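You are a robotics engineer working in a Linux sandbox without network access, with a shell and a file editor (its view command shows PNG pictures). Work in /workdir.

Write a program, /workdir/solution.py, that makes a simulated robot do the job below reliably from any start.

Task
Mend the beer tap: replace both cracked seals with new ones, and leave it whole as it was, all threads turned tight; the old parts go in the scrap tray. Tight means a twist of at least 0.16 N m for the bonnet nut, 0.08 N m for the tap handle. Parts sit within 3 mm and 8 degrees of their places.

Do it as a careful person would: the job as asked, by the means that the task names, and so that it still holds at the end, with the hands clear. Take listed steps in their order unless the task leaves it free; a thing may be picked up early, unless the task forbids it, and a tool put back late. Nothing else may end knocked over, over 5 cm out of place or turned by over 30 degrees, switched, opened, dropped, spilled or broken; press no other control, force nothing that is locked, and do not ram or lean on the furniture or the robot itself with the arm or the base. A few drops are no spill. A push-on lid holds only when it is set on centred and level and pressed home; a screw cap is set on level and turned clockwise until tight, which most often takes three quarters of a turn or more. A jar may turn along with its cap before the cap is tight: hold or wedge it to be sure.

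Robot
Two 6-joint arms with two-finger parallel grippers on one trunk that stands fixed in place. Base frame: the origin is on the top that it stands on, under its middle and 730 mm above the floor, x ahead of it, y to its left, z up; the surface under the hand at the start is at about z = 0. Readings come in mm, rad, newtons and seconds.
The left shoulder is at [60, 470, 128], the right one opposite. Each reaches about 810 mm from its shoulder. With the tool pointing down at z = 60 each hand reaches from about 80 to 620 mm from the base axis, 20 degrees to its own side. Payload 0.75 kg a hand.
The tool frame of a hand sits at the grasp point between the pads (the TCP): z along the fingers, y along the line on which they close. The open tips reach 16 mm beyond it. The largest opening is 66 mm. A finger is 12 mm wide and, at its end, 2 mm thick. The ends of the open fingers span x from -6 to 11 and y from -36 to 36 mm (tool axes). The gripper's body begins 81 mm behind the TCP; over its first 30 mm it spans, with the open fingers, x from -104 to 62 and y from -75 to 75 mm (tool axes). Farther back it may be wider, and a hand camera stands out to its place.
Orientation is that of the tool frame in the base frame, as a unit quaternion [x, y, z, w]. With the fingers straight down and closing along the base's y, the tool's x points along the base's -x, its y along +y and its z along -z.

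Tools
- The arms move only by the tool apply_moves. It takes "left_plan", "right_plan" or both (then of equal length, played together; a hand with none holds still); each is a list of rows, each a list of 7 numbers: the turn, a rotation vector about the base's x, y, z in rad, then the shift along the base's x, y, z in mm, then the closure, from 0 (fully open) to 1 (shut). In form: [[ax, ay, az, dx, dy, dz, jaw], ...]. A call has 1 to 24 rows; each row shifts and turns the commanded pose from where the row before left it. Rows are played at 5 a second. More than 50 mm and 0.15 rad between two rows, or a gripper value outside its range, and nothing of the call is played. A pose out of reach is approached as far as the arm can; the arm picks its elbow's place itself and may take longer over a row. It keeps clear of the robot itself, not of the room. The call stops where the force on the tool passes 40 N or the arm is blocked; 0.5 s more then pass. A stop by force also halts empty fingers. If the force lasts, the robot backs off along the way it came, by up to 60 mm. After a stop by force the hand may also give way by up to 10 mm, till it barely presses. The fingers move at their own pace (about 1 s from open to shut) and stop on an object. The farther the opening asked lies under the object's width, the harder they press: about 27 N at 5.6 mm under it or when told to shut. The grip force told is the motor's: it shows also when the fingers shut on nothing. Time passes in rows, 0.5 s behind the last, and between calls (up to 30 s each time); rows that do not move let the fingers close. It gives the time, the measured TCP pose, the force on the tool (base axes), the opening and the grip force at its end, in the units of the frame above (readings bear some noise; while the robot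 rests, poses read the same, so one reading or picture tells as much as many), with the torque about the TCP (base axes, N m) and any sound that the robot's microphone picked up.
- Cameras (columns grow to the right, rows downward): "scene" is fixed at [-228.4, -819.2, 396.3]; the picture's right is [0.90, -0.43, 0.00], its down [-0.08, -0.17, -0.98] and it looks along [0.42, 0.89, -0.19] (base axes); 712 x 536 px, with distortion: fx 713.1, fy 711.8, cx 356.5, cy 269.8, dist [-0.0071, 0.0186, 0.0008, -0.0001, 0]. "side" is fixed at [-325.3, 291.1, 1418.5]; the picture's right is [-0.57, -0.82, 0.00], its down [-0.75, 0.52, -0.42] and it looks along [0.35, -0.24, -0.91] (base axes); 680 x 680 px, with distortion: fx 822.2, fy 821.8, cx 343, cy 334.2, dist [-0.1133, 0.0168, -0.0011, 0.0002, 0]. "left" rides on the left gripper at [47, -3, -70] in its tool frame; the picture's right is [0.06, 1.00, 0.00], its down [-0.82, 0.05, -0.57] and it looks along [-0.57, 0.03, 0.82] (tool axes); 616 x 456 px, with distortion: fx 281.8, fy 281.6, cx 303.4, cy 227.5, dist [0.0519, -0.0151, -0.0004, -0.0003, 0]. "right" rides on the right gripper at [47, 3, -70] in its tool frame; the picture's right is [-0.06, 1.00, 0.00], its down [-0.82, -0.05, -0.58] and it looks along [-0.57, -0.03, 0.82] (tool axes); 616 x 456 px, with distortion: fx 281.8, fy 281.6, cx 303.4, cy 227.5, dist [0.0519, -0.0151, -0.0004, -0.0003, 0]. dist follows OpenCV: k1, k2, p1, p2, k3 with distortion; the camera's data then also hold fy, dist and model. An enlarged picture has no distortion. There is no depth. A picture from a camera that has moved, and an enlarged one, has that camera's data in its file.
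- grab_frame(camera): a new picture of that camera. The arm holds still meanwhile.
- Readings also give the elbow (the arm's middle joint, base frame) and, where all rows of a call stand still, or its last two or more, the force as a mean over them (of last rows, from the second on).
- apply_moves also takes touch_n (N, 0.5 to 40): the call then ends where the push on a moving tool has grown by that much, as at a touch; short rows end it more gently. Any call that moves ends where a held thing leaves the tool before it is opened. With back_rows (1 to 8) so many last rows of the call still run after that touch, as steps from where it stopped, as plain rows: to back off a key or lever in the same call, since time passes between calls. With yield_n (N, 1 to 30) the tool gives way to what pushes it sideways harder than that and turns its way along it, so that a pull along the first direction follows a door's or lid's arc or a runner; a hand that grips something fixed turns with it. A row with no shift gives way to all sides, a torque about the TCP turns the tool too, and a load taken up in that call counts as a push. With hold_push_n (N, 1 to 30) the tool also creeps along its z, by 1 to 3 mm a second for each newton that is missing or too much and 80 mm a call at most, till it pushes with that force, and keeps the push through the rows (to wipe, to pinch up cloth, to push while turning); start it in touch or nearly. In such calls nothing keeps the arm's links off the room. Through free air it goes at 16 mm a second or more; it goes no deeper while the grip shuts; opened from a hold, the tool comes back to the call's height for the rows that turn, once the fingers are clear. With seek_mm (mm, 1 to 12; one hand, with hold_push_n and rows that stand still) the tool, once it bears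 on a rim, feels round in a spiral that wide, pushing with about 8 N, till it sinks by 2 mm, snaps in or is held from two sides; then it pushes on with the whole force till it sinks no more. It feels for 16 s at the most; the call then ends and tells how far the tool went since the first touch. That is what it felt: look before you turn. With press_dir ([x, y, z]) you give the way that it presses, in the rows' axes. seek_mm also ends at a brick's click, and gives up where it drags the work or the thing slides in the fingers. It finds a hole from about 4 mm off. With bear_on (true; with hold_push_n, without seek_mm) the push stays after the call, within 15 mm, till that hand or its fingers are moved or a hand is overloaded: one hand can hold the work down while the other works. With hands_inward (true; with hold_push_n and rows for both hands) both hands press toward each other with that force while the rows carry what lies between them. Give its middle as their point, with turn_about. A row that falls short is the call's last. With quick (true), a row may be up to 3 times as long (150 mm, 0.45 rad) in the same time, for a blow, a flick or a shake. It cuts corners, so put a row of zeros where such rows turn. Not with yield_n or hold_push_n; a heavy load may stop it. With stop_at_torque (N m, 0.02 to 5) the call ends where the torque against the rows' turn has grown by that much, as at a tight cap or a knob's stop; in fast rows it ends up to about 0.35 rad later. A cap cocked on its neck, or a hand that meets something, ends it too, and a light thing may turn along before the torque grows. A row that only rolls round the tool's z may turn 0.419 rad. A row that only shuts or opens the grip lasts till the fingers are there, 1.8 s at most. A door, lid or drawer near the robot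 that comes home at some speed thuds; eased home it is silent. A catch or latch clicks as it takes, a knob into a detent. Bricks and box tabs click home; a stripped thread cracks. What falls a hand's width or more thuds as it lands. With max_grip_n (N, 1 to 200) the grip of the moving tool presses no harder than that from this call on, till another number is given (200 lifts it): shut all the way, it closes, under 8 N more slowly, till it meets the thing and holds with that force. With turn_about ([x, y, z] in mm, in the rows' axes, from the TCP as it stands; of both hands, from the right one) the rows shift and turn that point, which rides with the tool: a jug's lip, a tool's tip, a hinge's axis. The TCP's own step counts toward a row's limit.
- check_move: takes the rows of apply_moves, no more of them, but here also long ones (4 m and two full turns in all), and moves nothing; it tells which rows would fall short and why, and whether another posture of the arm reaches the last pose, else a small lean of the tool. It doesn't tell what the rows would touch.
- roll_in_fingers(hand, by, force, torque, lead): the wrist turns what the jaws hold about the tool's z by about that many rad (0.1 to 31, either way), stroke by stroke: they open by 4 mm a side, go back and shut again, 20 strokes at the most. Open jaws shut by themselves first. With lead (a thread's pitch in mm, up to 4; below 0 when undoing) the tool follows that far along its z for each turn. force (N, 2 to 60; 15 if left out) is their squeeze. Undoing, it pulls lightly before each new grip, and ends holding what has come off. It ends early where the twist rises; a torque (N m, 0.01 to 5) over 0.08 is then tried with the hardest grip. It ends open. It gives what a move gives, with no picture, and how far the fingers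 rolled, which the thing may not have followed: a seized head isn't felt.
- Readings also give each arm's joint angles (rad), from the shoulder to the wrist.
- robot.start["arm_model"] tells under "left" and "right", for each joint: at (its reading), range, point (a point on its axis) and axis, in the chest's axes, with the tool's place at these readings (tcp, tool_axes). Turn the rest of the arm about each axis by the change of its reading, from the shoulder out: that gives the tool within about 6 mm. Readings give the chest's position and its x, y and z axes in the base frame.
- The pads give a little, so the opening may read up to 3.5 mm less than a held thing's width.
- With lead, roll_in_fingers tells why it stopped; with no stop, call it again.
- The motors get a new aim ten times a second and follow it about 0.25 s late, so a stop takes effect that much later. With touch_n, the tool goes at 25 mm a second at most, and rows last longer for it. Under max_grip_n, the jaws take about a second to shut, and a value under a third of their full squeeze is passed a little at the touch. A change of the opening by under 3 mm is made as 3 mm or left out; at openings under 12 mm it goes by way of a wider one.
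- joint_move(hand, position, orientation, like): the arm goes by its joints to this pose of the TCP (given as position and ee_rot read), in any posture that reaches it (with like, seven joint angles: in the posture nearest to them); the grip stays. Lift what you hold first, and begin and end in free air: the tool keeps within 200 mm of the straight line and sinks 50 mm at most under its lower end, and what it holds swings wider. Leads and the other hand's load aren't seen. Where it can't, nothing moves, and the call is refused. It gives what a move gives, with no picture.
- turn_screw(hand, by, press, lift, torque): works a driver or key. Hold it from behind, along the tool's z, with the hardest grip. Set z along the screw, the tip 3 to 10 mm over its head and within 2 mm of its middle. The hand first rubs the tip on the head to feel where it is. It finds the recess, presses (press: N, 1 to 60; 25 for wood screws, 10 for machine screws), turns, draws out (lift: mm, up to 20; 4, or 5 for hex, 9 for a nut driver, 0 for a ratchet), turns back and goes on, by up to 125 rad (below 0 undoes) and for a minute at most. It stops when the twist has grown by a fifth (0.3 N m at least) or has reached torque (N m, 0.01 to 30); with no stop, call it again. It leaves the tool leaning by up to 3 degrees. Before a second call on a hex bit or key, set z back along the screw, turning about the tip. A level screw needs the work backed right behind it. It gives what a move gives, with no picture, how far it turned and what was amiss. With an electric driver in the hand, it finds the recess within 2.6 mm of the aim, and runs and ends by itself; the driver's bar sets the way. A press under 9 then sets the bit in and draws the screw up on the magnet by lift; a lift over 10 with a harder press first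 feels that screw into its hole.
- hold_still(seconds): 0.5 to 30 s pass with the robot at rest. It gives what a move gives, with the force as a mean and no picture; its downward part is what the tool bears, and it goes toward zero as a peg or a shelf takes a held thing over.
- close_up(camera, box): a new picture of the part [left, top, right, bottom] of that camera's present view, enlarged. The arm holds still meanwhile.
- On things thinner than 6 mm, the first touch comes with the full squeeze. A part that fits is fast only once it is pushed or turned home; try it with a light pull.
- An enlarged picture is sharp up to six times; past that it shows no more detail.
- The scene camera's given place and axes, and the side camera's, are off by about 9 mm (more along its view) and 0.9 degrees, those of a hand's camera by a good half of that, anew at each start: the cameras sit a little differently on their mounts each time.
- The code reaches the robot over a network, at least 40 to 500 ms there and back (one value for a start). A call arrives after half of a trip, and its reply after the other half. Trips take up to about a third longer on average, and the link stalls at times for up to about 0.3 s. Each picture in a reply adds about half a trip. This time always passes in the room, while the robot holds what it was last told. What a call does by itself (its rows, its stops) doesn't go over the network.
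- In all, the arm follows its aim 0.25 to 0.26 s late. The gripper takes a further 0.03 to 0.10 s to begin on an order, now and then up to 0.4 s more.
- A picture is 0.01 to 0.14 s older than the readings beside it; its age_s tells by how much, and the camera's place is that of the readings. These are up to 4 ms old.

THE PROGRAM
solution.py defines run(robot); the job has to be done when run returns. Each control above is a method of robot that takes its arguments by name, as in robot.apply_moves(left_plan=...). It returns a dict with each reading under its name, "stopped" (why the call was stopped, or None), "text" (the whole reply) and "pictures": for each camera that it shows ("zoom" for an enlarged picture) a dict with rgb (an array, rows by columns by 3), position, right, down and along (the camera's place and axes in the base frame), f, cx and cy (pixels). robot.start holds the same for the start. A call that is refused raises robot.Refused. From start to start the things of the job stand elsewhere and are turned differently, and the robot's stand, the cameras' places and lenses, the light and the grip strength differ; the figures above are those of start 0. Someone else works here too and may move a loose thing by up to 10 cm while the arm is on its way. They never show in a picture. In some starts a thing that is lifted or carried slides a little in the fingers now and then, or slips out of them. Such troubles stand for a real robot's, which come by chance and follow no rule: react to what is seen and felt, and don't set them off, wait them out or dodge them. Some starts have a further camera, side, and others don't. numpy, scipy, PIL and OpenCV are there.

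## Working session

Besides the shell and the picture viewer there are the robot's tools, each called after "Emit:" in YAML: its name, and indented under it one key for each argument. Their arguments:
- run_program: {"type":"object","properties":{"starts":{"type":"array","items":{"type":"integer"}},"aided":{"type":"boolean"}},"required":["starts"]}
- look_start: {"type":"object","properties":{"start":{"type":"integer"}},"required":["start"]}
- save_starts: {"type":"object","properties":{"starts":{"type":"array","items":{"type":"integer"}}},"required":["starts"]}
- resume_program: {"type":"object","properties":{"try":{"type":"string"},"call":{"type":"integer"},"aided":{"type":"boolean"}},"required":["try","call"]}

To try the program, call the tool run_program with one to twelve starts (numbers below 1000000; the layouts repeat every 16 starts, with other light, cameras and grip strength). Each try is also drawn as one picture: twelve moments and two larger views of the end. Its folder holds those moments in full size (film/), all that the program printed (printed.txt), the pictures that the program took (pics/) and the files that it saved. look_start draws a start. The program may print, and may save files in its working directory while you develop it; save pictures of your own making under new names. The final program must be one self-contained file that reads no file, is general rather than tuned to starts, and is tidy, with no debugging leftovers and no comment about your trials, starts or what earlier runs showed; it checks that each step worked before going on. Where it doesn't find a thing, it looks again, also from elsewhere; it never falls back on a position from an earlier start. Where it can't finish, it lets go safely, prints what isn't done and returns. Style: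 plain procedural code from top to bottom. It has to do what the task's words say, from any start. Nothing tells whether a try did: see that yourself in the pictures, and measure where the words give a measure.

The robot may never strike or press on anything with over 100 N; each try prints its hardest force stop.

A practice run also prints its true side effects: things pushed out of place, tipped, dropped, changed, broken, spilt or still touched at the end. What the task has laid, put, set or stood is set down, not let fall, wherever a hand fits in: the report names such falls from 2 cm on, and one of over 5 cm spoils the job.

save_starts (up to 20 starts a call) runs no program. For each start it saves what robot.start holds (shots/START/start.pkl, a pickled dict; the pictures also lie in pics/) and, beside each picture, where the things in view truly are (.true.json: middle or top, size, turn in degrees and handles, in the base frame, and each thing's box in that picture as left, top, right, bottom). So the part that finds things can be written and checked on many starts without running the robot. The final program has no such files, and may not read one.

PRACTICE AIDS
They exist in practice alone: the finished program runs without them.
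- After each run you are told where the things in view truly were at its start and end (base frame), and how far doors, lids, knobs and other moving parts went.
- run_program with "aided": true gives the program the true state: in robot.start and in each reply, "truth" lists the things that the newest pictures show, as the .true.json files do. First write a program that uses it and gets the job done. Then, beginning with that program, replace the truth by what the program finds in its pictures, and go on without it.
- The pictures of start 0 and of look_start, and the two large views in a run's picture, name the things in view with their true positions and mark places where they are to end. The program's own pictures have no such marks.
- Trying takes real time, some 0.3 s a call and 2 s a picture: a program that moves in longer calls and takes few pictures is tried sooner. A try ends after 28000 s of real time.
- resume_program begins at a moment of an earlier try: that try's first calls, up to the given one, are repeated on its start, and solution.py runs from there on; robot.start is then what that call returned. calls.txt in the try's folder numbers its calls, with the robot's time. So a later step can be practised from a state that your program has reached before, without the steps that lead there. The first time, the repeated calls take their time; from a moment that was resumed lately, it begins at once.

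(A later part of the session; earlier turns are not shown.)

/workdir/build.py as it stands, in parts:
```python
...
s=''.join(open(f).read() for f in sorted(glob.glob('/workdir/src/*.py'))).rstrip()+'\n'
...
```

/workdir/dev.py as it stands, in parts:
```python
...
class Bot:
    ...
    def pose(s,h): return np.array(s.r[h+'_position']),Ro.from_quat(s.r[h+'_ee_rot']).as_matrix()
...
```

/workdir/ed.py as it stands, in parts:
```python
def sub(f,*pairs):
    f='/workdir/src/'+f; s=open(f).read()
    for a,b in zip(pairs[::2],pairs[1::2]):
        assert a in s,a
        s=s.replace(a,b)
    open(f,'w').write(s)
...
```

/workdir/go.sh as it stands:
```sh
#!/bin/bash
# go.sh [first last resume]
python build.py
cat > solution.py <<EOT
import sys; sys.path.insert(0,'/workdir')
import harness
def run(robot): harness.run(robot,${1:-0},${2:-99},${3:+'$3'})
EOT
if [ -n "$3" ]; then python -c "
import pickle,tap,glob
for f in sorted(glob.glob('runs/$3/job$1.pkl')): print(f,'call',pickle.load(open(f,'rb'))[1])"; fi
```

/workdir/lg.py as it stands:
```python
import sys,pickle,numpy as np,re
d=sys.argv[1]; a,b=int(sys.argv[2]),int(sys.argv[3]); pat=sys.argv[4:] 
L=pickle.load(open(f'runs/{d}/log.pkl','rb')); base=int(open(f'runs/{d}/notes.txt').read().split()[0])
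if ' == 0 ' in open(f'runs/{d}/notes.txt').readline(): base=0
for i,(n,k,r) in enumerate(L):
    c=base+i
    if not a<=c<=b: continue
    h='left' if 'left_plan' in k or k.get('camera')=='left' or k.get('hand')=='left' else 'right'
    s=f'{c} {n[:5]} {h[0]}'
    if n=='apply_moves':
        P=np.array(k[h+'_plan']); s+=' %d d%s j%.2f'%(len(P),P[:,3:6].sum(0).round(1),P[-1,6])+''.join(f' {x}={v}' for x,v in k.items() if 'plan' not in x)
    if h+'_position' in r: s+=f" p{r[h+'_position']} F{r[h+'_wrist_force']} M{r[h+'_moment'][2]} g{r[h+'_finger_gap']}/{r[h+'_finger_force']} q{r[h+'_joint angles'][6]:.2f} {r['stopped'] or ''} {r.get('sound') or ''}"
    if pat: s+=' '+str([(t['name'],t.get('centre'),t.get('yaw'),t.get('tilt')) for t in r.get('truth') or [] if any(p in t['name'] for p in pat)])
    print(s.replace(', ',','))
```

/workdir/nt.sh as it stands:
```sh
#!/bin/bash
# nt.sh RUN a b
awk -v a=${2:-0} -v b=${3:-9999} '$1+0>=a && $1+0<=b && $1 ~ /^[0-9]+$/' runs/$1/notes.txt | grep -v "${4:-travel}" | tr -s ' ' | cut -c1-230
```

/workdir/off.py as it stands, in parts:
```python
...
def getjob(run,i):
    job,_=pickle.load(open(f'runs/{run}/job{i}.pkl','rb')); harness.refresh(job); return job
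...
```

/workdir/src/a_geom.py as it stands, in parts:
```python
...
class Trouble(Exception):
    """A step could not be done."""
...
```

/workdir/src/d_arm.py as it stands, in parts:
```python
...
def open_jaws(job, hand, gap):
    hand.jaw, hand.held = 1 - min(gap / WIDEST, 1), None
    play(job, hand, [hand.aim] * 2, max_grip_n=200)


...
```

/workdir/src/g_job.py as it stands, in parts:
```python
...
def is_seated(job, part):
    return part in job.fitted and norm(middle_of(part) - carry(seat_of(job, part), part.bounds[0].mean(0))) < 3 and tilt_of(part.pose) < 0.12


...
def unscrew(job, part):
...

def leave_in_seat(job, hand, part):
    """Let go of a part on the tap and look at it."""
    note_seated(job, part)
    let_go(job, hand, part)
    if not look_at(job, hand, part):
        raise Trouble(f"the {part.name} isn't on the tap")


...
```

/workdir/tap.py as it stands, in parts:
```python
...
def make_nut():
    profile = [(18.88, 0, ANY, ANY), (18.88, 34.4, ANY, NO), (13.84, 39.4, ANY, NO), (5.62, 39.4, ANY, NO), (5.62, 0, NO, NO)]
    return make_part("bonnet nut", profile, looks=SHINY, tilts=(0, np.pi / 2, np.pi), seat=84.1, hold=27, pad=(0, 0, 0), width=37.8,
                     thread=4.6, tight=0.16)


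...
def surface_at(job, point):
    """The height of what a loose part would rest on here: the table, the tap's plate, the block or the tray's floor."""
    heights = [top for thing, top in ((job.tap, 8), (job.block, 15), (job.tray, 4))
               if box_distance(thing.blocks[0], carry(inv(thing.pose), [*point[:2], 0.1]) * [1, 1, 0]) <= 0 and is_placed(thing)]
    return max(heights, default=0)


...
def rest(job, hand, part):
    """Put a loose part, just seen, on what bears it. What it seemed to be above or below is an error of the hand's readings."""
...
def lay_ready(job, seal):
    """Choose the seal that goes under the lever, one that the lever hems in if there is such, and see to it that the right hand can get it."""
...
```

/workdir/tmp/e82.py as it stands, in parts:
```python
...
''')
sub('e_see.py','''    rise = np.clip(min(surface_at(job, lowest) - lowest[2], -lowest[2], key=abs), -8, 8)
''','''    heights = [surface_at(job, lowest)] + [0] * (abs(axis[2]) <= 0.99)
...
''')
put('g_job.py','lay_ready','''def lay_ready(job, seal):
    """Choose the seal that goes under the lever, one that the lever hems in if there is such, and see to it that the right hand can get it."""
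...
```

```bash
cd /workdir && ./nt.sh 068_start41 512 540 | cut -c1-150; python lg.py 068_start41 522 540 'nut' | sed 's/max_grip_n=200//; s/bonnet nut//g' | cut -c1-220; ./nt.sh 068_start19 715 750 zzz | cut -c1-170
```

```text
512 tap right 0.84 191 [1.4 -1.8 3.0] [-0.4 0.1 -0.2]
513 ERR bonnet nut [-0.1 -0.3 0.1] tool [-0.3 0.1 -0.1]
513 settled 0 [0.0 0.4 0.3] lag [-2.8 -1.0 1.8] [0.6 -0.3 -0.0] elbow 1.26 [0.3 0.2 -0.2]
513 down 34 [-0.0 -0.4 33.7] 0.00
514 down 31 [0.2 -0.0 30.1] 0.00
515 down 28 [0.1 -0.2 27.4] -0.30
516 down 25 [0.1 -0.1 25.1] 0.10
517 down 22 [0.0 0.0 22.1] 1.30
518 down 19 [-0.4 1.0 19.1] -0.30
519 down 16 [-0.4 1.0 15.1] 0.60
520 down 13 [-0.7 0.1 12.6] 4.30
521 down 13 [-0.6 0.4 12.6] -3.00
522 down 10 [-0.5 0.7 12.6] 3.70
523 down 10 [-0.1 -0.3 9.9] -2.70
524 down 7 [0.0 0.5 10.0] 4.40
525 down 7 [0.4 1.1 9.6] 3.40
526 down 7 [-0.1 -0.9 1.9] -4.00
527 down 5.50 [-0.3 -0.9 1.7] -2.20
528 down 4.00 [-0.5 -0.6 1.6] -0.90
529 down 2.50 [-0.3 0.0 1.0] 2.30
530 down 1.00 [1.2 -0.2 1.0] -0.70
531 down -0.50 [1.0 -0.2 0.9] 5.20
533 pull 8 0.80 -2.90 36.10
534 pull 10 2.10 -4.30 36.10
535 pull 12 2.80 -4.20 36.10
536 pull 15 4.80 -6.60 36.10
537 pull 18 5.30 -6.30 36.10
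538 pull 21 9.60 -4.90 36.10
538 TROUBLE the bonnet nut doesn't catch its thread
522 apply r 2 d[ 0.   0.  -3.1] j1.00 p[171.8,-42.6,122.7] F[0.3,0.7,7.8] M-0.04 g36.7/33.4 q-2.80   [('',[174.0,-48.0,121.0],18.0,1)]
523 apply r 16 d[0. 0. 0.] j1.00 p[172.1,-43.6,120.0] F[-0.9,-6.7,1.4] M0.04 g36.7/32.8 q-2.80   [('',[174.0,-49.0,118.0],18.0,1)]
524 apply r 2 d[ 0.   0.  -3.1] j1.00 p[172.2,-42.9,120.1] F[1.8,1.7,8.5] M-0.03 g36.7/33.4 q-2.80   [('',[174.0,-49.0,118.0],18.0,1)]
525 apply r 16 d[0. 0. 0.] j1.00 p[172.6,-42.4,119.7] F[-0.2,-0.1,7.5] M0.02 g36.6/33.4 q-2.80   [('',[175.0,-48.0,118.0],18.0,1)]
526 apply r 16 d[0. 0. 0.] j1.00 p[172.1,-44.0,112.0] F[-0.8,-2.8,0.1] M0.06 g36.4/32.3 q-2.80   [('',[175.0,-50.0,110.0],15.0,7)]
527 apply r 2 d[ 0.   0.  -1.5] j1.00 p[171.9,-44.0,111.8] F[-0.1,1.1,1.9] M0.04 g36.4/34.0 q-2.80   [('',[174.0,-50.0,110.0],15.0,7)]
528 apply r 2 d[ 0.   0.  -1.5] j1.00 p[171.8,-43.7,111.7] F[1.4,2.6,3.2] M-0.03 g36.4/32.4 q-2.80   [('',[174.0,-49.0,110.0],15.0,7)]
529 apply r 2 d[ 0.   0.  -1.5] j1.00 p[171.9,-43.2,111.1] F[0.7,2.9,6.4] M-0.02 g36.4/32.6 q-2.80   [('',[174.0,-49.0,110.0],15.0,7)]
530 apply r 2 d[ 0.   0.  -1.5] j1.00 p[173.3,-43.4,111.1] F[-0.2,-0.3,3.4] M0.11 g36.7/33.2 q-2.79   [('',[176.0,-49.0,109.0],13.0,6)]
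531 apply r 2 d[ 0.   0.  -1.5] j1.00 p[173.2,-43.4,111.0] F[0.3,-0.1,9.3] M0.01 g36.1/32.8 q-2.79   [('',[175.0,-48.0,109.0],13.0,6)]
532 apply r 18 d[0. 0. 0.] j1.00 stop_at_torque=0.16 p[173.3,-43.7,110.8] F[2.7,6.0,11.1] M0.02 g36.1/33.3 q2.59   [('',[174.0,-49.0,109.0],64.0,6)]
533 apply r 3 d[0. 0. 8.] j1.00 p[172.5,-45.1,111.6] F[-2.3,-8.8,-2.9] M0.03 g36.1/33.4 q2.59   [('',[174.0,-50.0,110.0],64.0,6)]
534 apply r 3 d[0. 0. 2.] j1.00 p[172.2,-45.4,112.9] F[-1.2,-8.8,-4.3] M0.11 g36.1/33.2 q2.59   [('',[173.0,-50.0,111.0],64.0,6)]
535 apply r 3 d[0. 0. 2.] j1.00 p[171.9,-45.4,113.6] F[-1.1,-6.3,-4.2] M0.06 g36.1/33.6 q2.59   [('',[173.0,-50.0,112.0],64.0,6)]
536 apply r 3 d[0. 0. 3.] j1.00 p[172.0,-45.6,115.6] F[-1.3,-5.6,-6.6] M0.09 g36.1/33.2 q2.59   [('',[173.0,-51.0,114.0],64.0,7)]
537 apply r 3 d[0. 0. 3.] j1.00 p[171.9,-45.7,116.1] F[-0.1,-2.0,-6.3] M0.05 g36.1/32.8 q2.59   [('',[173.0,-51.0,114.0],64.0,7)]
538 apply r 3 d[0. 0. 3.] j1.00 p[172.0,-44.9,120.4] F[-0.1,-3.7,-4.9] M0.06 g36.1/33.4 q2.59   [('',[173.0,-50.0,119.0],64.0,7)]
539 apply r 8 d[-0.4 -1.7 69.8] j1.00 p[170.3,-44.1,184.1] F[1.0,1.7,-7.7] M0.01 g36.1/33.3 q2.58   [('',[172.0,-51.0,183.0],64.0,8)]
540 hold_ r p[170.3,-44.0,184.6] F[0.9,3.3,-8.1] M0.01 g36.1/32.7 q2.58   [('',[172.0,-50.0,183.0],64.0,8)]
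716 ERR bonnet nut [1.0 0.3 0.0] tool [0.7 0.8 -0.3]
716 settled 3 [-0.0 -0.2 1.4] lag [-1.6 -2.3 14.0] [2.4 -0.8 0.2] elbow 0.47 [0.1 0.1 -0.1]
716 down 34 [0.0 0.2 32.6] 0.00
717 down 31 [-0.1 -0.0 28.8] -1.00
718 down 28 [0.2 0.2 27.2] -0.80
719 down 25 [-0.1 -0.5 24.4] -1.90
720 down 22 [-0.2 -0.5 21.4] -0.80
721 down 19 [-0.3 -1.0 17.2] -2.30
722 down 16 [-0.4 -1.3 14.0] -2.20
723 down 13 [-0.3 -1.4 11.2] -1.90
724 down 10 [-0.4 -0.9 10.1] -1.50
725 down 7 [-0.4 -0.9 10.2] 1.50
726 down 4 [-0.3 -0.8 10.1] 3.00
727 down 1 [-0.2 -0.7 10.2] 3.80
728 down 1 [0.0 -1.8 10.6] -11.20
729 down -2 [0.1 -1.3 10.3] -0.20
730 down -5 [0.0 -1.1 10.2] 8.90
731 down -5 [0.5 -1.1 10.3] 3.10
734 in hand 0.95 1 [4.4 0.0 26.2] [0.2 18.4 -0.0]
734 travel right [179.8 14.3 191.3] via [208.4 199.9 191.3] merit -8.58
747 ERR bonnet nut [0.7 0.0 0.4] tool [0.2 0.6 -0.5]
747 settled 11 [-0.7 8.0 -0.7] lag [3.2 8.0 9.0] [1.5 -0.7 0.3] elbow 0.32 [0.0 -0.1 0.3]
747 TROUBLE the right hand doesn't get where it is sent
750 in hand 0.98 1 [4.4 0.1 26.0] [0.1 18.2 -0.0]
750 SET DOWN right bonnet nut [270.0 -110.0 0.0] 0
750 travel right [266.5 -108.2 71.1] via [216.8 86.1] merit -5.26
```

```bash
cd /workdir && cat > tmp/e83.py <<'EOF'
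from ed import *
sub('g_job.py','''    leave_in_seat(job, hand, part)
    if not is_seated(job, part):
        raise Trouble(f"the {part.name} isn't in its seat")
''','''    leave_in_seat(job, hand, part)
    if not is_seated(job, part):
        unscrew(job, part)
        raise Trouble(f"the {part.name} got tight short of its seat")
''')
EOF
./py tmp/e83.py && ./go.sh
```

```text
(no output)
```

Emit:
run_program:
  starts: [60,61,62,63,64,65,67,74]
  aided: true

```text
start 60: the program ran to its end; ended at 78 s after 36 calls; force stops 0; side effects: none; picture: runs/071_start60/film.png
truly, at the start (base frame, mm): new seal middle [159.0, 337.0, 5.0], turned -180.0 degrees; tap lever middle [175.0, 50.0, 109.0], turned -90.0 degrees; new seal middle [111.0, 164.0, 5.0], turned 109.0 degrees; bonnet nut middle [175.0, 50.0, 103.0], turned -90.0 degrees; tap handle middle [175.0, 50.0, 175.0], turned -90.0 degrees; tap scrap top [187.0, -197.0, 4.0], turned -84.0 degrees; spares block middle [237.0, 268.0, 8.0], turned -106.0 degrees; leaflet middle [421.0, 92.0, 133.0], turned -97.0 degrees; narrow segment middle [213.0, -743.0, 13.0], turned -98.0 degrees; scrap tray middle [187.0, -197.0, 13.0], turned -84.0 degrees
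truly, at the end (base frame, mm): new seal middle [159.0, 337.0, 5.0], turned -180.0 degrees; tap lever middle [175.0, 50.0, 109.0], turned -90.0 degrees; new seal middle [111.0, 164.0, 5.0], turned 109.0 degrees; bonnet nut middle [175.0, 50.0, 103.0], turned -90.0 degrees; tap handle middle [175.0, 50.0, 175.0], turned -90.0 degrees; tap scrap top [187.0, -197.0, 4.0], turned -84.0 degrees; spares block middle [237.0, 268.0, 8.0], turned -106.0 degrees; scrap tray middle [187.0, -197.0, 13.0], turned -84.0 degrees; leaflet middle [421.0, 92.0, 133.0], turned -97.0 degrees
36 ['2 == 0 find the tap and the new seals'] TypeError("can't multiply sequence by non-int of type 'numpy.bool'") 1213, in try_spots
    if inspect(job, part):
       ~~~~~~~^^^^^^^^^^^
  File "/workdir/tap.py", line 1181, in inspect
    seen = look_at(job, hand, part)
  File "/workdir/tap.py", line 1169, in look_at
    return sight_loose(job, hand, part)
  File "/workdir/tap.py", line 834, in sight_loose
    rest(job, hand, part)
    ~~~~^^^^^^^^^^^^^^^^^
  File "/workdir/tap.py", line 803, in rest
    heights = [surface_at(job, lowest)] + [0] * (abs(axis[2]) <= 0.99)
                                          ~~~~^~~~~~~~~~~~~~~~~~~~~~~~
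TypeError: can't multiply sequence by non-int of type 'numpy.bool'

start 61: the program ran to its end; ended at 80 s after 36 calls; force stops 0; side effects: none; picture: runs/071_start61/film.png
truly, at the start (base frame, mm): new seal middle [186.0, 164.0, 5.0], turned -20.0 degrees; tap lever middle [275.0, 50.0, 109.0], turned -90.0 degrees; new seal middle [345.0, 120.0, 9.0], turned -162.0 degrees; bonnet nut middle [275.0, 50.0, 103.0], turned -90.0 degrees; tap handle middle [275.0, 50.0, 175.0], turned -90.0 degrees; tap scrap top [302.0, -168.0, 4.0], turned -119.0 degrees; spares block middle [333.0, 279.0, 8.0], turned -77.0 degrees; leaflet middle [543.0, 39.0, 133.0], turned -80.0 degrees; narrow segment middle [313.0, -743.0, 13.0], turned -98.0 degrees; narrow segment middle [208.0, -747.0, 13.0], turned -79.0 degrees; scrap tray middle [302.0, -168.0, 13.0], turned -119.0 degrees
truly, at the end (base frame, mm): new seal middle [186.0, 164.0, 5.0], turned -20.0 degrees; tap lever middle [275.0, 50.0, 109.0], turned -90.0 degrees; new seal middle [345.0, 120.0, 9.0], turned -162.0 degrees; bonnet nut middle [275.0, 50.0, 103.0], turned -90.0 degrees; tap handle middle [275.0, 50.0, 175.0], turned -90.0 degrees; tap scrap top [302.0, -168.0, 4.0], turned -119.0 degrees; spares block middle [333.0, 279.0, 8.0], turned -77.0 degrees; scrap tray middle [302.0, -168.0, 13.0], turned -119.0 degrees; leaflet middle [543.0, 39.0, 133.0], turned -80.0 degrees; narrow segment middle [208.0, -747.0, 13.0], turned -79.0 degrees; narrow segment middle [313.0, -743.0, 13.0], turned -98.0 degrees
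36 ['2 == 0 find the tap and the new seals'] TypeError("can't multiply sequence by non-int of type 'numpy.bool'") 1213, in try_spots
    if inspect(job, part):
       ~~~~~~~^^^^^^^^^^^
  File "/workdir/tap.py", line 1181, in inspect
    seen = look_at(job, hand, part)
  File "/workdir/tap.py", line 1169, in look_at
    return sight_loose(job, hand, part)
  File "/workdir/tap.py", line 834, in sight_loose
    rest(job, hand, part)
    ~~~~^^^^^^^^^^^^^^^^^
  File "/workdir/tap.py", line 803, in rest
    heights = [surface_at(job, lowest)] + [0] * (abs(axis[2]) <= 0.99)
                                          ~~~~^~~~~~~~~~~~~~~~~~~~~~~~
TypeError: can't multiply sequence by non-int of type 'numpy.bool'

start 62: the program ran to its end; ended at 82 s after 36 calls; force stops 0; side effects: none; picture: runs/071_start62/film.png
truly, at the start (base frame, mm): new seal middle [255.0, 259.0, 5.0], turned -88.0 degrees; tap lever middle [175.0, -50.0, 109.0], turned -90.0 degrees; new seal middle [227.0, 92.0, 5.0], turned -49.0 degrees; bonnet nut middle [175.0, -50.0, 103.0], turned -90.0 degrees; tap handle middle [175.0, -50.0, 175.0], turned -90.0 degrees; tap scrap top [193.0, -288.0, 4.0], turned -109.0 degrees; leaflet middle [399.0, -127.0, 133.0], turned -88.0 degrees; spares block middle [116.0, 138.0, 8.0], turned -86.0 degrees; scrap tray middle [193.0, -288.0, 13.0], turned -109.0 degrees
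truly, at the end (base frame, mm): new seal middle [255.0, 259.0, 5.0], turned -88.0 degrees; tap lever middle [175.0, -50.0, 109.0], turned -90.0 degrees; new seal middle [227.0, 92.0, 5.0], turned -49.0 degrees; bonnet nut middle [175.0, -50.0, 103.0], turned -90.0 degrees; tap handle middle [175.0, -50.0, 175.0], turned -90.0 degrees; tap scrap top [193.0, -288.0, 4.0], turned -109.0 degrees; spares block middle [116.0, 138.0, 8.0], turned -86.0 degrees; scrap tray middle [193.0, -288.0, 13.0], turned -109.0 degrees; leaflet middle [399.0, -127.0, 133.0], turned -88.0 degrees
36 ['2 == 0 find the tap and the new seals'] TypeError("can't multiply sequence by non-int of type 'numpy.bool'") 1213, in try_spots
    if inspect(job, part):
       ~~~~~~~^^^^^^^^^^^
  File "/workdir/tap.py", line 1181, in inspect
    seen = look_at(job, hand, part)
  File "/workdir/tap.py", line 1169, in look_at
    return sight_loose(job, hand, part)
  File "/workdir/tap.py", line 834, in sight_loose
    rest(job, hand, part)
    ~~~~^^^^^^^^^^^^^^^^^
  File "/workdir/tap.py", line 803, in rest
    heights = [surface_at(job, lowest)] + [0] * (abs(axis[2]) <= 0.99)
                                          ~~~~^~~~~~~~~~~~~~~~~~~~~~~~
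TypeError: can't multiply sequence by non-int of type 'numpy.bool'

start 63: the program ran to its end; ended at 76 s after 36 calls; force stops 0; side effects: none; picture: runs/071_start63/film.png
truly, at the start (base frame, mm): new seal middle [218.0, 147.0, 5.0], turned 113.0 degrees; tap lever middle [175.0, 50.0, 109.0], turned -90.0 degrees; new seal middle [136.0, 98.0, 11.0], turned -112.0 degrees; bonnet nut middle [175.0, 50.0, 103.0], turned -90.0 degrees; tap handle middle [175.0, 50.0, 175.0], turned -90.0 degrees; tap scrap top [201.0, -168.0, 4.0], turned -80.0 degrees; leaflet middle [452.0, 132.0, 133.0], turned -82.0 degrees; spares block middle [247.0, 243.0, 8.0], turned -81.0 degrees; narrow segment middle [213.0, -743.0, 13.0], turned -98.0 degrees
truly, at the end (base frame, mm): new seal middle [218.0, 147.0, 5.0], turned 113.0 degrees; tap lever middle [175.0, 50.0, 109.0], turned -90.0 degrees; new seal middle [136.0, 98.0, 11.0], turned -112.0 degrees; bonnet nut middle [175.0, 50.0, 103.0], turned -90.0 degrees; tap handle middle [175.0, 50.0, 175.0], turned -90.0 degrees; tap scrap top [201.0, -168.0, 4.0], turned -80.0 degrees; spares block middle [247.0, 243.0, 8.0], turned -81.0 degrees; leaflet middle [452.0, 132.0, 133.0], turned -82.0 degrees; scrap tray middle [201.0, -168.0, 13.0], turned -80.0 degrees; narrow segment middle [213.0, -743.0, 13.0], turned -98.0 degrees; narrow segment middle [108.0, -747.0, 13.0], turned -79.0 degrees
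36 ['2 == 0 find the tap and the new seals'] TypeError("can't multiply sequence by non-int of type 'numpy.bool'") 1213, in try_spots
    if inspect(job, part):
       ~~~~~~~^^^^^^^^^^^
  File "/workdir/tap.py", line 1181, in inspect
    seen = look_at(job, hand, part)
  File "/workdir/tap.py", line 1169, in look_at
    return sight_loose(job, hand, part)
  File "/workdir/tap.py", line 834, in sight_loose
    rest(job, hand, part)
    ~~~~^^^^^^^^^^^^^^^^^
  File "/workdir/tap.py", line 803, in rest
    heights = [surface_at(job, lowest)] + [0] * (abs(axis[2]) <= 0.99)
                                          ~~~~^~~~~~~~~~~~~~~~~~~~~~~~
TypeError: can't multiply sequence by non-int of type 'numpy.bool'

start 64: the program ran to its end; ended at 81 s after 36 calls; force stops 0; side effects: none; picture: runs/071_start64/film.png
truly, at the start (base frame, mm): new seal middle [105.0, 112.0, 5.0], turned 77.0 degrees; tap lever middle [125.0, -50.0, 109.0], turned -90.0 degrees; new seal middle [159.0, -115.0, 11.0], turned -80.0 degrees; bonnet nut middle [125.0, -50.0, 103.0], turned -90.0 degrees; tap handle middle [125.0, -50.0, 175.0], turned -90.0 degrees; tap scrap top [77.0, -318.0, 4.0], turned -82.0 degrees; scrap tray middle [77.0, -318.0, 13.0], turned -82.0 degrees; spares block middle [196.0, 199.0, 8.0], turned -78.0 degrees
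truly, at the end (base frame, mm): new seal middle [105.0, 112.0, 5.0], turned 77.0 degrees; tap lever middle [125.0, -50.0, 109.0], turned -90.0 degrees; new seal middle [159.0, -115.0, 11.0], turned -80.0 degrees; bonnet nut middle [125.0, -50.0, 103.0], turned -90.0 degrees; tap handle middle [125.0, -50.0, 175.0], turned -90.0 degrees; tap scrap top [77.0, -318.0, 4.0], turned -82.0 degrees; spares block middle [196.0, 199.0, 8.0], turned -78.0 degrees; scrap tray middle [77.0, -318.0, 13.0], turned -82.0 degrees; leaflet middle [359.0, 35.0, 133.0], turned -89.0 degrees
36 ['2 == 0 find the tap and the new seals'] TypeError("can't multiply sequence by non-int of type 'numpy.bool'") 1213, in try_spots
    if inspect(job, part):
       ~~~~~~~^^^^^^^^^^^
  File "/workdir/tap.py", line 1181, in inspect
    seen = look_at(job, hand, part)
  File "/workdir/tap.py", line 1169, in look_at
    return sight_loose(job, hand, part)
  File "/workdir/tap.py", line 834, in sight_loose
    rest(job, hand, part)
    ~~~~^^^^^^^^^^^^^^^^^
  File "/workdir/tap.py", line 803, in rest
    heights = [surface_at(job, lowest)] + [0] * (abs(axis[2]) <= 0.99)
                                          ~~~~^~~~~~~~~~~~~~~~~~~~~~~~
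TypeError: can't multiply sequence by non-int of type 'numpy.bool'

start 65: the program ran to its end; ended at 80 s after 36 calls; force stops 0; side effects: none; picture: runs/071_start65/film.png
truly, at the start (base frame, mm): new seal middle [215.0, 105.0, 5.0], turned 67.0 degrees; tap lever middle [125.0, 0.0, 109.0], turned -90.0 degrees; new seal middle [203.0, -21.0, 13.0], turned -179.0 degrees; bonnet nut middle [125.0, 0.0, 103.0], turned -90.0 degrees; tap handle middle [125.0, 0.0, 175.0], turned -90.0 degrees; tap scrap top [190.0, -241.0, 4.0], turned -59.0 degrees; leaflet middle [411.0, 43.0, 133.0], turned -89.0 degrees; scrap tray middle [190.0, -241.0, 13.0], turned -59.0 degrees; spares block middle [201.0, 243.0, 8.0], turned -68.0 degrees
truly, at the end (base frame, mm): new seal middle [215.0, 105.0, 5.0], turned 67.0 degrees; tap lever middle [125.0, 0.0, 109.0], turned -90.0 degrees; new seal middle [203.0, -21.0, 13.0], turned -179.0 degrees; bonnet nut middle [125.0, 0.0, 103.0], turned -90.0 degrees; tap handle middle [125.0, 0.0, 175.0], turned -90.0 degrees; tap scrap top [190.0, -241.0, 4.0], turned -59.0 degrees; spares block middle [201.0, 243.0, 8.0], turned -68.0 degrees; leaflet middle [411.0, 43.0, 133.0], turned -89.0 degrees; scrap tray middle [190.0, -241.0, 13.0], turned -59.0 degrees
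36 ['2 == 0 find the tap and the new seals'] TypeError("can't multiply sequence by non-int of type 'numpy.bool'") 1213, in try_spots
    if inspect(job, part):
       ~~~~~~~^^^^^^^^^^^
  File "/workdir/tap.py", line 1181, in inspect
    seen = look_at(job, hand, part)
  File "/workdir/tap.py", line 1169, in look_at
    return sight_loose(job, hand, part)
  File "/workdir/tap.py", line 834, in sight_loose
    rest(job, hand, part)
    ~~~~^^^^^^^^^^^^^^^^^
  File "/workdir/tap.py", line 803, in rest
    heights = [surface_at(job, lowest)] + [0] * (abs(axis[2]) <= 0.99)
                                          ~~~~^~~~~~~~~~~~~~~~~~~~~~~~
TypeError: can't multiply sequence by non-int of type 'numpy.bool'

start 67: the program ran to its end; ended at 84 s after 36 calls; force stops 0; side effects: none; picture: runs/071_start67/film.png
truly, at the start (base frame, mm): new seal middle [317.0, 185.0, 5.0], turned 43.0 degrees; tap lever middle [175.0, 0.0, 109.0], turned -90.0 degrees; new seal middle [81.0, 6.0, 5.0], turned -64.0 degrees; bonnet nut middle [175.0, 0.0, 103.0], turned -90.0 degrees; tap handle middle [175.0, 0.0, 175.0], turned -90.0 degrees; tap scrap top [175.0, -274.0, 4.0], turned -107.0 degrees; leaflet middle [469.0, 99.0, 133.0], turned -90.0 degrees; spares block middle [215.0, 199.0, 8.0], turned -106.0 degrees; scrap tray middle [175.0, -274.0, 13.0], turned -107.0 degrees
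truly, at the end (base frame, mm): new seal middle [317.0, 185.0, 5.0], turned 43.0 degrees; tap lever middle [175.0, 0.0, 109.0], turned -90.0 degrees; new seal middle [81.0, 6.0, 5.0], turned -64.0 degrees; bonnet nut middle [175.0, 0.0, 103.0], turned -90.0 degrees; tap handle middle [175.0, 0.0, 175.0], turned -90.0 degrees; tap scrap top [175.0, -274.0, 4.0], turned -107.0 degrees; spares block middle [215.0, 199.0, 8.0], turned -106.0 degrees; leaflet middle [469.0, 99.0, 133.0], turned -90.0 degrees; scrap tray middle [175.0, -274.0, 13.0], turned -107.0 degrees
36 ['2 == 0 find the tap and the new seals'] TypeError("can't multiply sequence by non-int of type 'numpy.bool'") 1213, in try_spots
    if inspect(job, part):
       ~~~~~~~^^^^^^^^^^^
  File "/workdir/tap.py", line 1181, in inspect
    seen = look_at(job, hand, part)
  File "/workdir/tap.py", line 1169, in look_at
    return sight_loose(job, hand, part)
  File "/workdir/tap.py", line 834, in sight_loose
    rest(job, hand, part)
    ~~~~^^^^^^^^^^^^^^^^^
  File "/workdir/tap.py", line 803, in rest
    heights = [surface_at(job, lowest)] + [0] * (abs(axis[2]) <= 0.99)
                                          ~~~~^~~~~~~~~~~~~~~~~~~~~~~~
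TypeError: can't multiply sequence by non-int of type 'numpy.bool'

start 74: the program ran to its end; ended at 81 s after 38 calls; force stops 0; side effects: none; picture: runs/071_start74/film.png
truly, at the start (base frame, mm): new seal middle [354.0, 111.0, 11.0], turned 109.0 degrees; tap lever middle [275.0, 50.0, 109.0], turned -90.0 degrees; new seal middle [145.0, 49.0, 5.0], turned -161.0 degrees; bonnet nut middle [275.0, 50.0, 103.0], turned -90.0 degrees; tap handle middle [275.0, 50.0, 175.0], turned -90.0 degrees; tap scrap top [275.0, -165.0, 4.0], turned -58.0 degrees; scrap tray middle [275.0, -165.0, 13.0], turned -58.0 degrees; spares block middle [238.0, 242.0, 8.0], turned -58.0 degrees; leaflet middle [542.0, 112.0, 133.0], turned -93.0 degrees
truly, at the end (base frame, mm): new seal middle [354.0, 111.0, 11.0], turned 109.0 degrees; tap lever middle [275.0, 50.0, 109.0], turned -90.0 degrees; new seal middle [145.0, 49.0, 5.0], turned -161.0 degrees; bonnet nut middle [275.0, 50.0, 103.0], turned -90.0 degrees; tap handle middle [275.0, 50.0, 175.0], turned -90.0 degrees; tap scrap top [275.0, -165.0, 4.0], turned -58.0 degrees; spares block middle [238.0, 242.0, 8.0], turned -58.0 degrees; scrap tray middle [275.0, -165.0, 13.0], turned -58.0 degrees; leaflet middle [542.0, 112.0, 133.0], turned -93.0 degrees; narrow segment middle [208.0, -747.0, 13.0], turned -79.0 degrees; narrow segment middle [313.0, -743.0, 13.0], turned -98.0 degrees
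38 ['2 == 0 find the tap and the new seals'] TypeError("can't multiply sequence by non-int of type 'numpy.bool'") 1213, in try_spots
    if inspect(job, part):
       ~~~~~~~^^^^^^^^^^^
  File "/workdir/tap.py", line 1181, in inspect
    seen = look_at(job, hand, part)
  File "/workdir/tap.py", line 1169, in look_at
    return sight_loose(job, hand, part)
  File "/workdir/tap.py", line 834, in sight_loose
    rest(job, hand, part)
    ~~~~^^^^^^^^^^^^^^^^^
  File "/workdir/tap.py", line 803, in rest
    heights = [surface_at(job, lowest)] + [0] * (abs(axis[2]) <= 0.99)
                                          ~~~~^~~~~~~~~~~~~~~~~~~~~~~~
TypeError: can't multiply sequence by non-int of type 'numpy.bool'
```

```bash
cd /workdir && cat > tmp/e84.py <<'EOF'
from ed import *
sub('e_see.py','''    heights = [surface_at(job, lowest)] + [0] * (abs(axis[2]) <= 0.99)
    rise = np.clip(min(np.array(heights) - lowest[2], key=abs), -8, 8)
''','''    rise = surface_at(job, lowest) - lowest[2]
    rise = np.clip(rise if abs(axis[2]) > 0.99 else min(rise, -lowest[2], key=abs), -8, 8)
''')
EOF
./py tmp/e84.py && ./go.sh && cat > tmp/t1.py <<'EOF'
from off import *
import tap
for run in ['068_start51','068_start41','068_start49','068_start58']:
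    job=getjob(run,4)
    tap.make_ready=lambda *a: print('make_ready')
    tap.note=lambda *a: print(*a)
    print(run,[s.pose[:3,3] for s in job.new]); lay_ready(job,job.new[0]); print([s.pose[:3,3] for s in job.new])
    rest(job,job.hands[0],job.new[0]); rest(job,job.hands[0],job.new[1]);  print([s.pose[:3,3] for s in job.new])
EOF
./py tmp/t1.py
```

```text
068_start51 [array([321.7, 190.8,  -0.6]), array([89.1, 19.6, -0.6])]
   right costs [inf, np.float64(16.420057043670905)] [np.False_, True]
[array([89.1, 19.6, -0.6]), array([321.7, 190.8,  -0.6])]
[array([89.1, 19.6, -0.6]), array([321.7, 190.8,  -0.6])]
068_start41 [array([257.3, -20.2,  -0.6]), array([257.8, 202. ,  -0.6])]
   right costs [inf, inf] [True, np.False_]
make_ready
[array([257.8, 202. ,  -0.6]), array([257.3, -20.2,  -0.6])]
[array([257.8, 202. ,  -0.6]), array([257.3, -20.2,   7.4])]
068_start49 [array([218.4, 105. ,  -0.6]), array([198.3, -14.7,   7.4])]
   right costs [np.float64(10.497047812962908), np.float64(18.747084962869653)] [np.False_, np.False_]
[array([218.4, 105. ,  -0.6]), array([198.3, -14.7,   7.4])]
[array([218.4, 105. ,  -0.6]), array([198.3, -14.7,   7.4])]
068_start58 [array([145.9,  49.6,  -0.6]), array([351.7, 108.6,   7. ])]
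   right costs [np.float64(11.986959594259151), inf] [np.False_, np.False_]
[array([145.9,  49.6,  -0.6]), array([351.7, 108.6,   7. ])]
[array([145.9,  49.6,  -0.6]), array([351.7, 108.6,   7. ])]
```

Emit:
run_program:
  starts: [60,61,62,63,64,65,67,74]
  aided: true

```text
start 60: the program ran to its end; ended at 1133 s after 665 calls; force stops 0; side effects: none; picture: runs/072_start60/film.png
truly, at the start (base frame, mm): new seal middle [159.0, 337.0, 5.0], turned -180.0 degrees; tap lever middle [175.0, 50.0, 109.0], turned -90.0 degrees; new seal middle [111.0, 164.0, 5.0], turned 109.0 degrees; bonnet nut middle [175.0, 50.0, 103.0], turned -90.0 degrees; tap handle middle [175.0, 50.0, 175.0], turned -90.0 degrees; tap scrap top [187.0, -197.0, 4.0], turned -84.0 degrees; spares block middle [237.0, 268.0, 8.0], turned -106.0 degrees; leaflet middle [421.0, 92.0, 133.0], turned -97.0 degrees; narrow segment middle [213.0, -743.0, 13.0], turned -98.0 degrees; scrap tray middle [187.0, -197.0, 13.0], turned -84.0 degrees
truly, at the end (base frame, mm): new seal middle [175.0, 50.0, 113.0], turned -99.0 degrees; tap lever middle [174.0, 50.0, 109.0], turned -91.0 degrees; new seal middle [175.0, 51.0, 93.0], turned 22.0 degrees; bonnet nut middle [175.0, 50.0, 103.0], turned 106.0 degrees; tap handle middle [174.0, 50.0, 175.0], turned 78.0 degrees; cracked seal middle [194.0, -222.0, 9.0], turned -150.0 degrees; cracked seal middle [193.0, -170.0, 9.0], turned -136.0 degrees; tap scrap top [187.0, -197.0, 4.0], turned -84.0 degrees; spares block middle [237.0, 268.0, 8.0], turned -106.0 degrees; scrap tray middle [187.0, -197.0, 13.0], turned -84.0 degrees; leaflet middle [421.0, 92.0, 133.0], turned -97.0 degrees
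done 665

start 61: the program ran to its end; ended at 318 s after 189 calls; force stops 0; side effects: tap handle is still touched; picture: runs/072_start61/film.png
truly, at the start (base frame, mm): new seal middle [186.0, 164.0, 5.0], turned -20.0 degrees; tap lever middle [275.0, 50.0, 109.0], turned -90.0 degrees; new seal middle [345.0, 120.0, 9.0], turned -162.0 degrees; bonnet nut middle [275.0, 50.0, 103.0], turned -90.0 degrees; tap handle middle [275.0, 50.0, 175.0], turned -90.0 degrees; tap scrap top [302.0, -168.0, 4.0], turned -119.0 degrees; spares block middle [333.0, 279.0, 8.0], turned -77.0 degrees; leaflet middle [543.0, 39.0, 133.0], turned -80.0 degrees; narrow segment middle [313.0, -743.0, 13.0], turned -98.0 degrees; narrow segment middle [208.0, -747.0, 13.0], turned -79.0 degrees; scrap tray middle [302.0, -168.0, 13.0], turned -119.0 degrees
truly, at the end (base frame, mm): new seal middle [186.0, 164.0, 5.0], turned -20.0 degrees; tap lever middle [275.0, 49.0, 110.0], turned -89.0 degrees; new seal middle [345.0, 120.0, 9.0], turned -162.0 degrees; bonnet nut middle [275.0, 50.0, 103.0], turned -90.0 degrees; tap handle middle [277.0, 46.0, 175.0], turned -89.0 degrees; tap scrap top [302.0, -168.0, 4.0], turned -119.0 degrees; scrap tray middle [302.0, -168.0, 13.0], turned -119.0 degrees; leaflet middle [543.0, 39.0, 133.0], turned -80.0 degrees; spares block middle [333.0, 279.0, 8.0], turned -77.0 degrees; narrow segment middle [208.0, -747.0, 13.0], turned -79.0 degrees; narrow segment middle [313.0, -743.0, 13.0], turned -98.0 degrees
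189 ['42 == 1 unscrew the tap handle'] Trouble('the fingers missed the tap handle') 
59  fingers missed the tap handle | 83  fingers missed the tap handle | 109  tap handle has slipped out of the fingers | 135  fingers missed the tap handle | 162  tap handle has slipped out of the fingers | 189  fingers missed the tap handle

start 62: the program ran to its end; ended at 1132 s after 663 calls; force stops 0; side effects: none; picture: runs/072_start62/film.png
truly, at the start (base frame, mm): new seal middle [255.0, 259.0, 5.0], turned -88.0 degrees; tap lever middle [175.0, -50.0, 109.0], turned -90.0 degrees; new seal middle [227.0, 92.0, 5.0], turned -49.0 degrees; bonnet nut middle [175.0, -50.0, 103.0], turned -90.0 degrees; tap handle middle [175.0, -50.0, 175.0], turned -90.0 degrees; tap scrap top [193.0, -288.0, 4.0], turned -109.0 degrees; leaflet middle [399.0, -127.0, 133.0], turned -88.0 degrees; spares block middle [116.0, 138.0, 8.0], turned -86.0 degrees; scrap tray middle [193.0, -288.0, 13.0], turned -109.0 degrees
truly, at the end (base frame, mm): new seal middle [175.0, -50.0, 113.0], turned -19.0 degrees; tap lever middle [175.0, -51.0, 109.0], turned -90.0 degrees; new seal middle [175.0, -51.0, 93.0], turned 119.0 degrees; bonnet nut middle [175.0, -50.0, 103.0], turned 105.0 degrees; tap handle middle [175.0, -52.0, 175.0], turned 71.0 degrees; cracked seal middle [184.0, -311.0, 9.0], turned -153.0 degrees; cracked seal middle [199.0, -267.0, 9.0], turned -112.0 degrees; tap scrap top [193.0, -288.0, 4.0], turned -109.0 degrees; scrap tray middle [193.0, -288.0, 13.0], turned -109.0 degrees; leaflet middle [399.0, -127.0, 133.0], turned -88.0 degrees; spares block middle [116.0, 138.0, 8.0], turned -86.0 degrees
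done 663
302  lower cracked seal isn't in the fingers

start 63: the program ran to its end; ended at 1316 s after 896 calls; force stops 0; side effects: tap lever is still touched; picture: runs/072_start63/film.png
truly, at the start (base frame, mm): new seal middle [218.0, 147.0, 5.0], turned 113.0 degrees; tap lever middle [175.0, 50.0, 109.0], turned -90.0 degrees; new seal middle [136.0, 98.0, 11.0], turned -112.0 degrees; bonnet nut middle [175.0, 50.0, 103.0], turned -90.0 degrees; tap handle middle [175.0, 50.0, 175.0], turned -90.0 degrees; tap scrap top [201.0, -168.0, 4.0], turned -80.0 degrees; leaflet middle [452.0, 132.0, 133.0], turned -82.0 degrees; spares block middle [247.0, 243.0, 8.0], turned -81.0 degrees; narrow segment middle [213.0, -743.0, 13.0], turned -98.0 degrees
truly, at the end (base frame, mm): new seal middle [218.0, 147.0, 5.0], turned 113.0 degrees; tap lever middle [224.0, 358.0, 170.0], turned -4.0 degrees; new seal middle [136.0, 98.0, 11.0], turned -112.0 degrees; bonnet nut middle [118.0, -58.0, 20.0], turned 15.0 degrees; tap handle middle [118.0, 270.0, 13.0], turned -68.0 degrees; cracked seal middle [175.0, 51.0, 93.0], turned -97.0 degrees; cracked seal middle [213.0, -118.0, 9.0], turned 146.0 degrees; tap scrap top [209.0, -162.0, 4.0], turned -79.0 degrees; scrap tray middle [209.0, -162.0, 13.0], turned -79.0 degrees; spares block middle [247.0, 243.0, 8.0], turned -81.0 degrees; leaflet middle [452.0, 132.0, 133.0], turned -82.0 degrees
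896 ['576 == 6 scrap the lower cracked seal'] Trouble('the lower cracked seal has slipped out of the fingers') 
274  fingers missed the upper cracked seal | 365  upper cracked seal isn't in the fingers | 448  upper cracked seal isn't in the fingers | 622  lower cracked seal has slipped out of the fingers | 683  lower cracked seal isn't in the fingers | 742  lower cracked seal isn't in the fingers | 760  lower cracked seal isn't where it was | 819  lower cracked seal has slipped out of the fingers | 896  low

start 64: the program ran to its end; ended at 1104 s after 639 calls; force stops 0; side effects: none; picture: runs/072_start64/film.png
truly, at the start (base frame, mm): new seal middle [105.0, 112.0, 5.0], turned 77.0 degrees; tap lever middle [125.0, -50.0, 109.0], turned -90.0 degrees; new seal middle [159.0, -115.0, 11.0], turned -80.0 degrees; bonnet nut middle [125.0, -50.0, 103.0], turned -90.0 degrees; tap handle middle [125.0, -50.0, 175.0], turned -90.0 degrees; tap scrap top [77.0, -318.0, 4.0], turned -82.0 degrees; scrap tray middle [77.0, -318.0, 13.0], turned -82.0 degrees; spares block middle [196.0, 199.0, 8.0], turned -78.0 degrees
truly, at the end (base frame, mm): new seal middle [124.0, -51.0, 93.0], turned 154.0 degrees; tap lever middle [124.0, -51.0, 109.0], turned -91.0 degrees; new seal middle [125.0, -51.0, 113.0], turned -151.0 degrees; bonnet nut middle [125.0, -50.0, 103.0], turned 52.0 degrees; tap handle middle [124.0, -52.0, 175.0], turned 68.0 degrees; cracked seal middle [91.0, -340.0, 9.0], turned -58.0 degrees; cracked seal middle [76.0, -294.0, 9.0], turned -138.0 degrees; tap scrap top [77.0, -318.0, 4.0], turned -82.0 degrees; scrap tray middle [77.0, -318.0, 13.0], turned -82.0 degrees; spares block middle [196.0, 199.0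, 8.0], turned -78.0 degrees; leaflet middle [359.0, 35.0, 133.0], turned -89.0 degrees
done 639

start 65: the program ran to its end; ended at 1193 s after 693 calls; force stops 0; side effects: none; picture: runs/072_start65/film.png
truly, at the start (base frame, mm): new seal middle [215.0, 105.0, 5.0], turned 67.0 degrees; tap lever middle [125.0, 0.0, 109.0], turned -90.0 degrees; new seal middle [203.0, -21.0, 13.0], turned -179.0 degrees; bonnet nut middle [125.0, 0.0, 103.0], turned -90.0 degrees; tap handle middle [125.0, 0.0, 175.0], turned -90.0 degrees; tap scrap top [190.0, -241.0, 4.0], turned -59.0 degrees; leaflet middle [411.0, 43.0, 133.0], turned -89.0 degrees; scrap tray middle [190.0, -241.0, 13.0], turned -59.0 degrees; spares block middle [201.0, 243.0, 8.0], turned -68.0 degrees
truly, at the end (base frame, mm): new seal middle [125.0, -1.0, 93.0], turned 154.0 degrees; new seal middle [126.0, 0.0, 113.0], turned 113.0 degrees; bonnet nut middle [125.0, 0.0, 103.0], turned 90.0 degrees; tap handle middle [125.0, 0.0, 175.0], turned 64.0 degrees; cracked seal middle [200.0, -260.0, 9.0], turned -118.0 degrees; cracked seal middle [175.0, -220.0, 9.0], turned -99.0 degrees; tap scrap top [190.0, -241.0, 4.0], turned -59.0 degrees; spares block middle [201.0, 243.0, 8.0], turned -68.0 degrees; scrap tray middle [190.0, -241.0, 13.0], turned -59.0 degrees; leaflet middle [411.0, 43.0, 133.0], turned -89.0 degrees
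done 693
434  upper new seal sits badly in the fingers

start 67: the program ran to its end; ended at 1137 s after 635 calls; force stops 0; side effects: none; picture: runs/072_start67/film.png
truly, at the start (base frame, mm): new seal middle [317.0, 185.0, 5.0], turned 43.0 degrees; tap lever middle [175.0, 0.0, 109.0], turned -90.0 degrees; new seal middle [81.0, 6.0, 5.0], turned -64.0 degrees; bonnet nut middle [175.0, 0.0, 103.0], turned -90.0 degrees; tap handle middle [175.0, 0.0, 175.0], turned -90.0 degrees; tap scrap top [175.0, -274.0, 4.0], turned -107.0 degrees; leaflet middle [469.0, 99.0, 133.0], turned -90.0 degrees; spares block middle [215.0, 199.0, 8.0], turned -106.0 degrees; scrap tray middle [175.0, -274.0, 13.0], turned -107.0 degrees
truly, at the end (base frame, mm): new seal middle [176.0, -1.0, 113.0], turned 43.0 degrees; tap lever middle [175.0, -1.0, 109.0], turned -92.0 degrees; new seal middle [175.0, -1.0, 93.0], turned -53.0 degrees; bonnet nut middle [175.0, 0.0, 103.0], turned 105.0 degrees; tap handle middle [176.0, -2.0, 175.0], turned 65.0 degrees; cracked seal middle [169.0, -301.0, 9.0], turned -64.0 degrees; cracked seal middle [186.0, -257.0, 9.0], turned -108.0 degrees; tap scrap top [175.0, -274.0, 4.0], turned -107.0 degrees; scrap tray middle [175.0, -274.0, 13.0], turned -107.0 degrees; spares block middle [215.0, 199.0, 8.0], turned -106.0 degrees; leaflet middle [469.0, 99.0, 133.0], turned -90.0 degrees
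done 635

start 74: the program ran to its end; ended at 1741 s after 989 calls; force stops 0; side effects: tap lever is still touched; tap seal old was dropped, not set down; picture: runs/072_start74/film.png
truly, at the start (base frame, mm): new seal middle [354.0, 111.0, 11.0], turned 109.0 degrees; tap lever middle [275.0, 50.0, 109.0], turned -90.0 degrees; new seal middle [145.0, 49.0, 5.0], turned -161.0 degrees; bonnet nut middle [275.0, 50.0, 103.0], turned -90.0 degrees; tap handle middle [275.0, 50.0, 175.0], turned -90.0 degrees; tap scrap top [275.0, -165.0, 4.0], turned -58.0 degrees; scrap tray middle [275.0, -165.0, 13.0], turned -58.0 degrees; spares block middle [238.0, 242.0, 8.0], turned -58.0 degrees; leaflet middle [542.0, 112.0, 133.0], turned -93.0 degrees
truly, at the end (base frame, mm): new seal middle [354.0, 111.0, 11.0], turned 109.0 degrees; tap lever middle [223.0, 357.0, 159.0], turned -10.0 degrees; new seal middle [145.0, 49.0, 5.0], turned -161.0 degrees; bonnet nut middle [330.0, 268.0, 20.0], turned 14.0 degrees; tap handle middle [188.0, 137.0, 35.0], turned -24.0 degrees; cracked seal middle [265.0, -79.0, 5.0], turned -51.0 degrees; cracked seal middle [266.0, -139.0, 9.0], turned -9.0 degrees; tap scrap top [275.0, -165.0, 4.0], turned -58.0 degrees; spares block middle [238.0, 242.0, 8.0], turned -58.0 degrees; leaflet middle [542.0, 112.0, 133.0], turned -93.0 degrees; scrap tray middle [275.0, -165.0, 13.0], turned -58.0 degrees
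989 ['257 == 6 scrap the lower cracked seal'] Trouble("the lower cracked seal can't be found") 
317  lower cracked seal isn't in the fingers | 459  lower cracked seal can't be found | 592  lower cracked seal can't be found | 726  lower cracked seal can't be found | 858  lower cracked seal can't be found | 989  lower cracked seal can't be found
```

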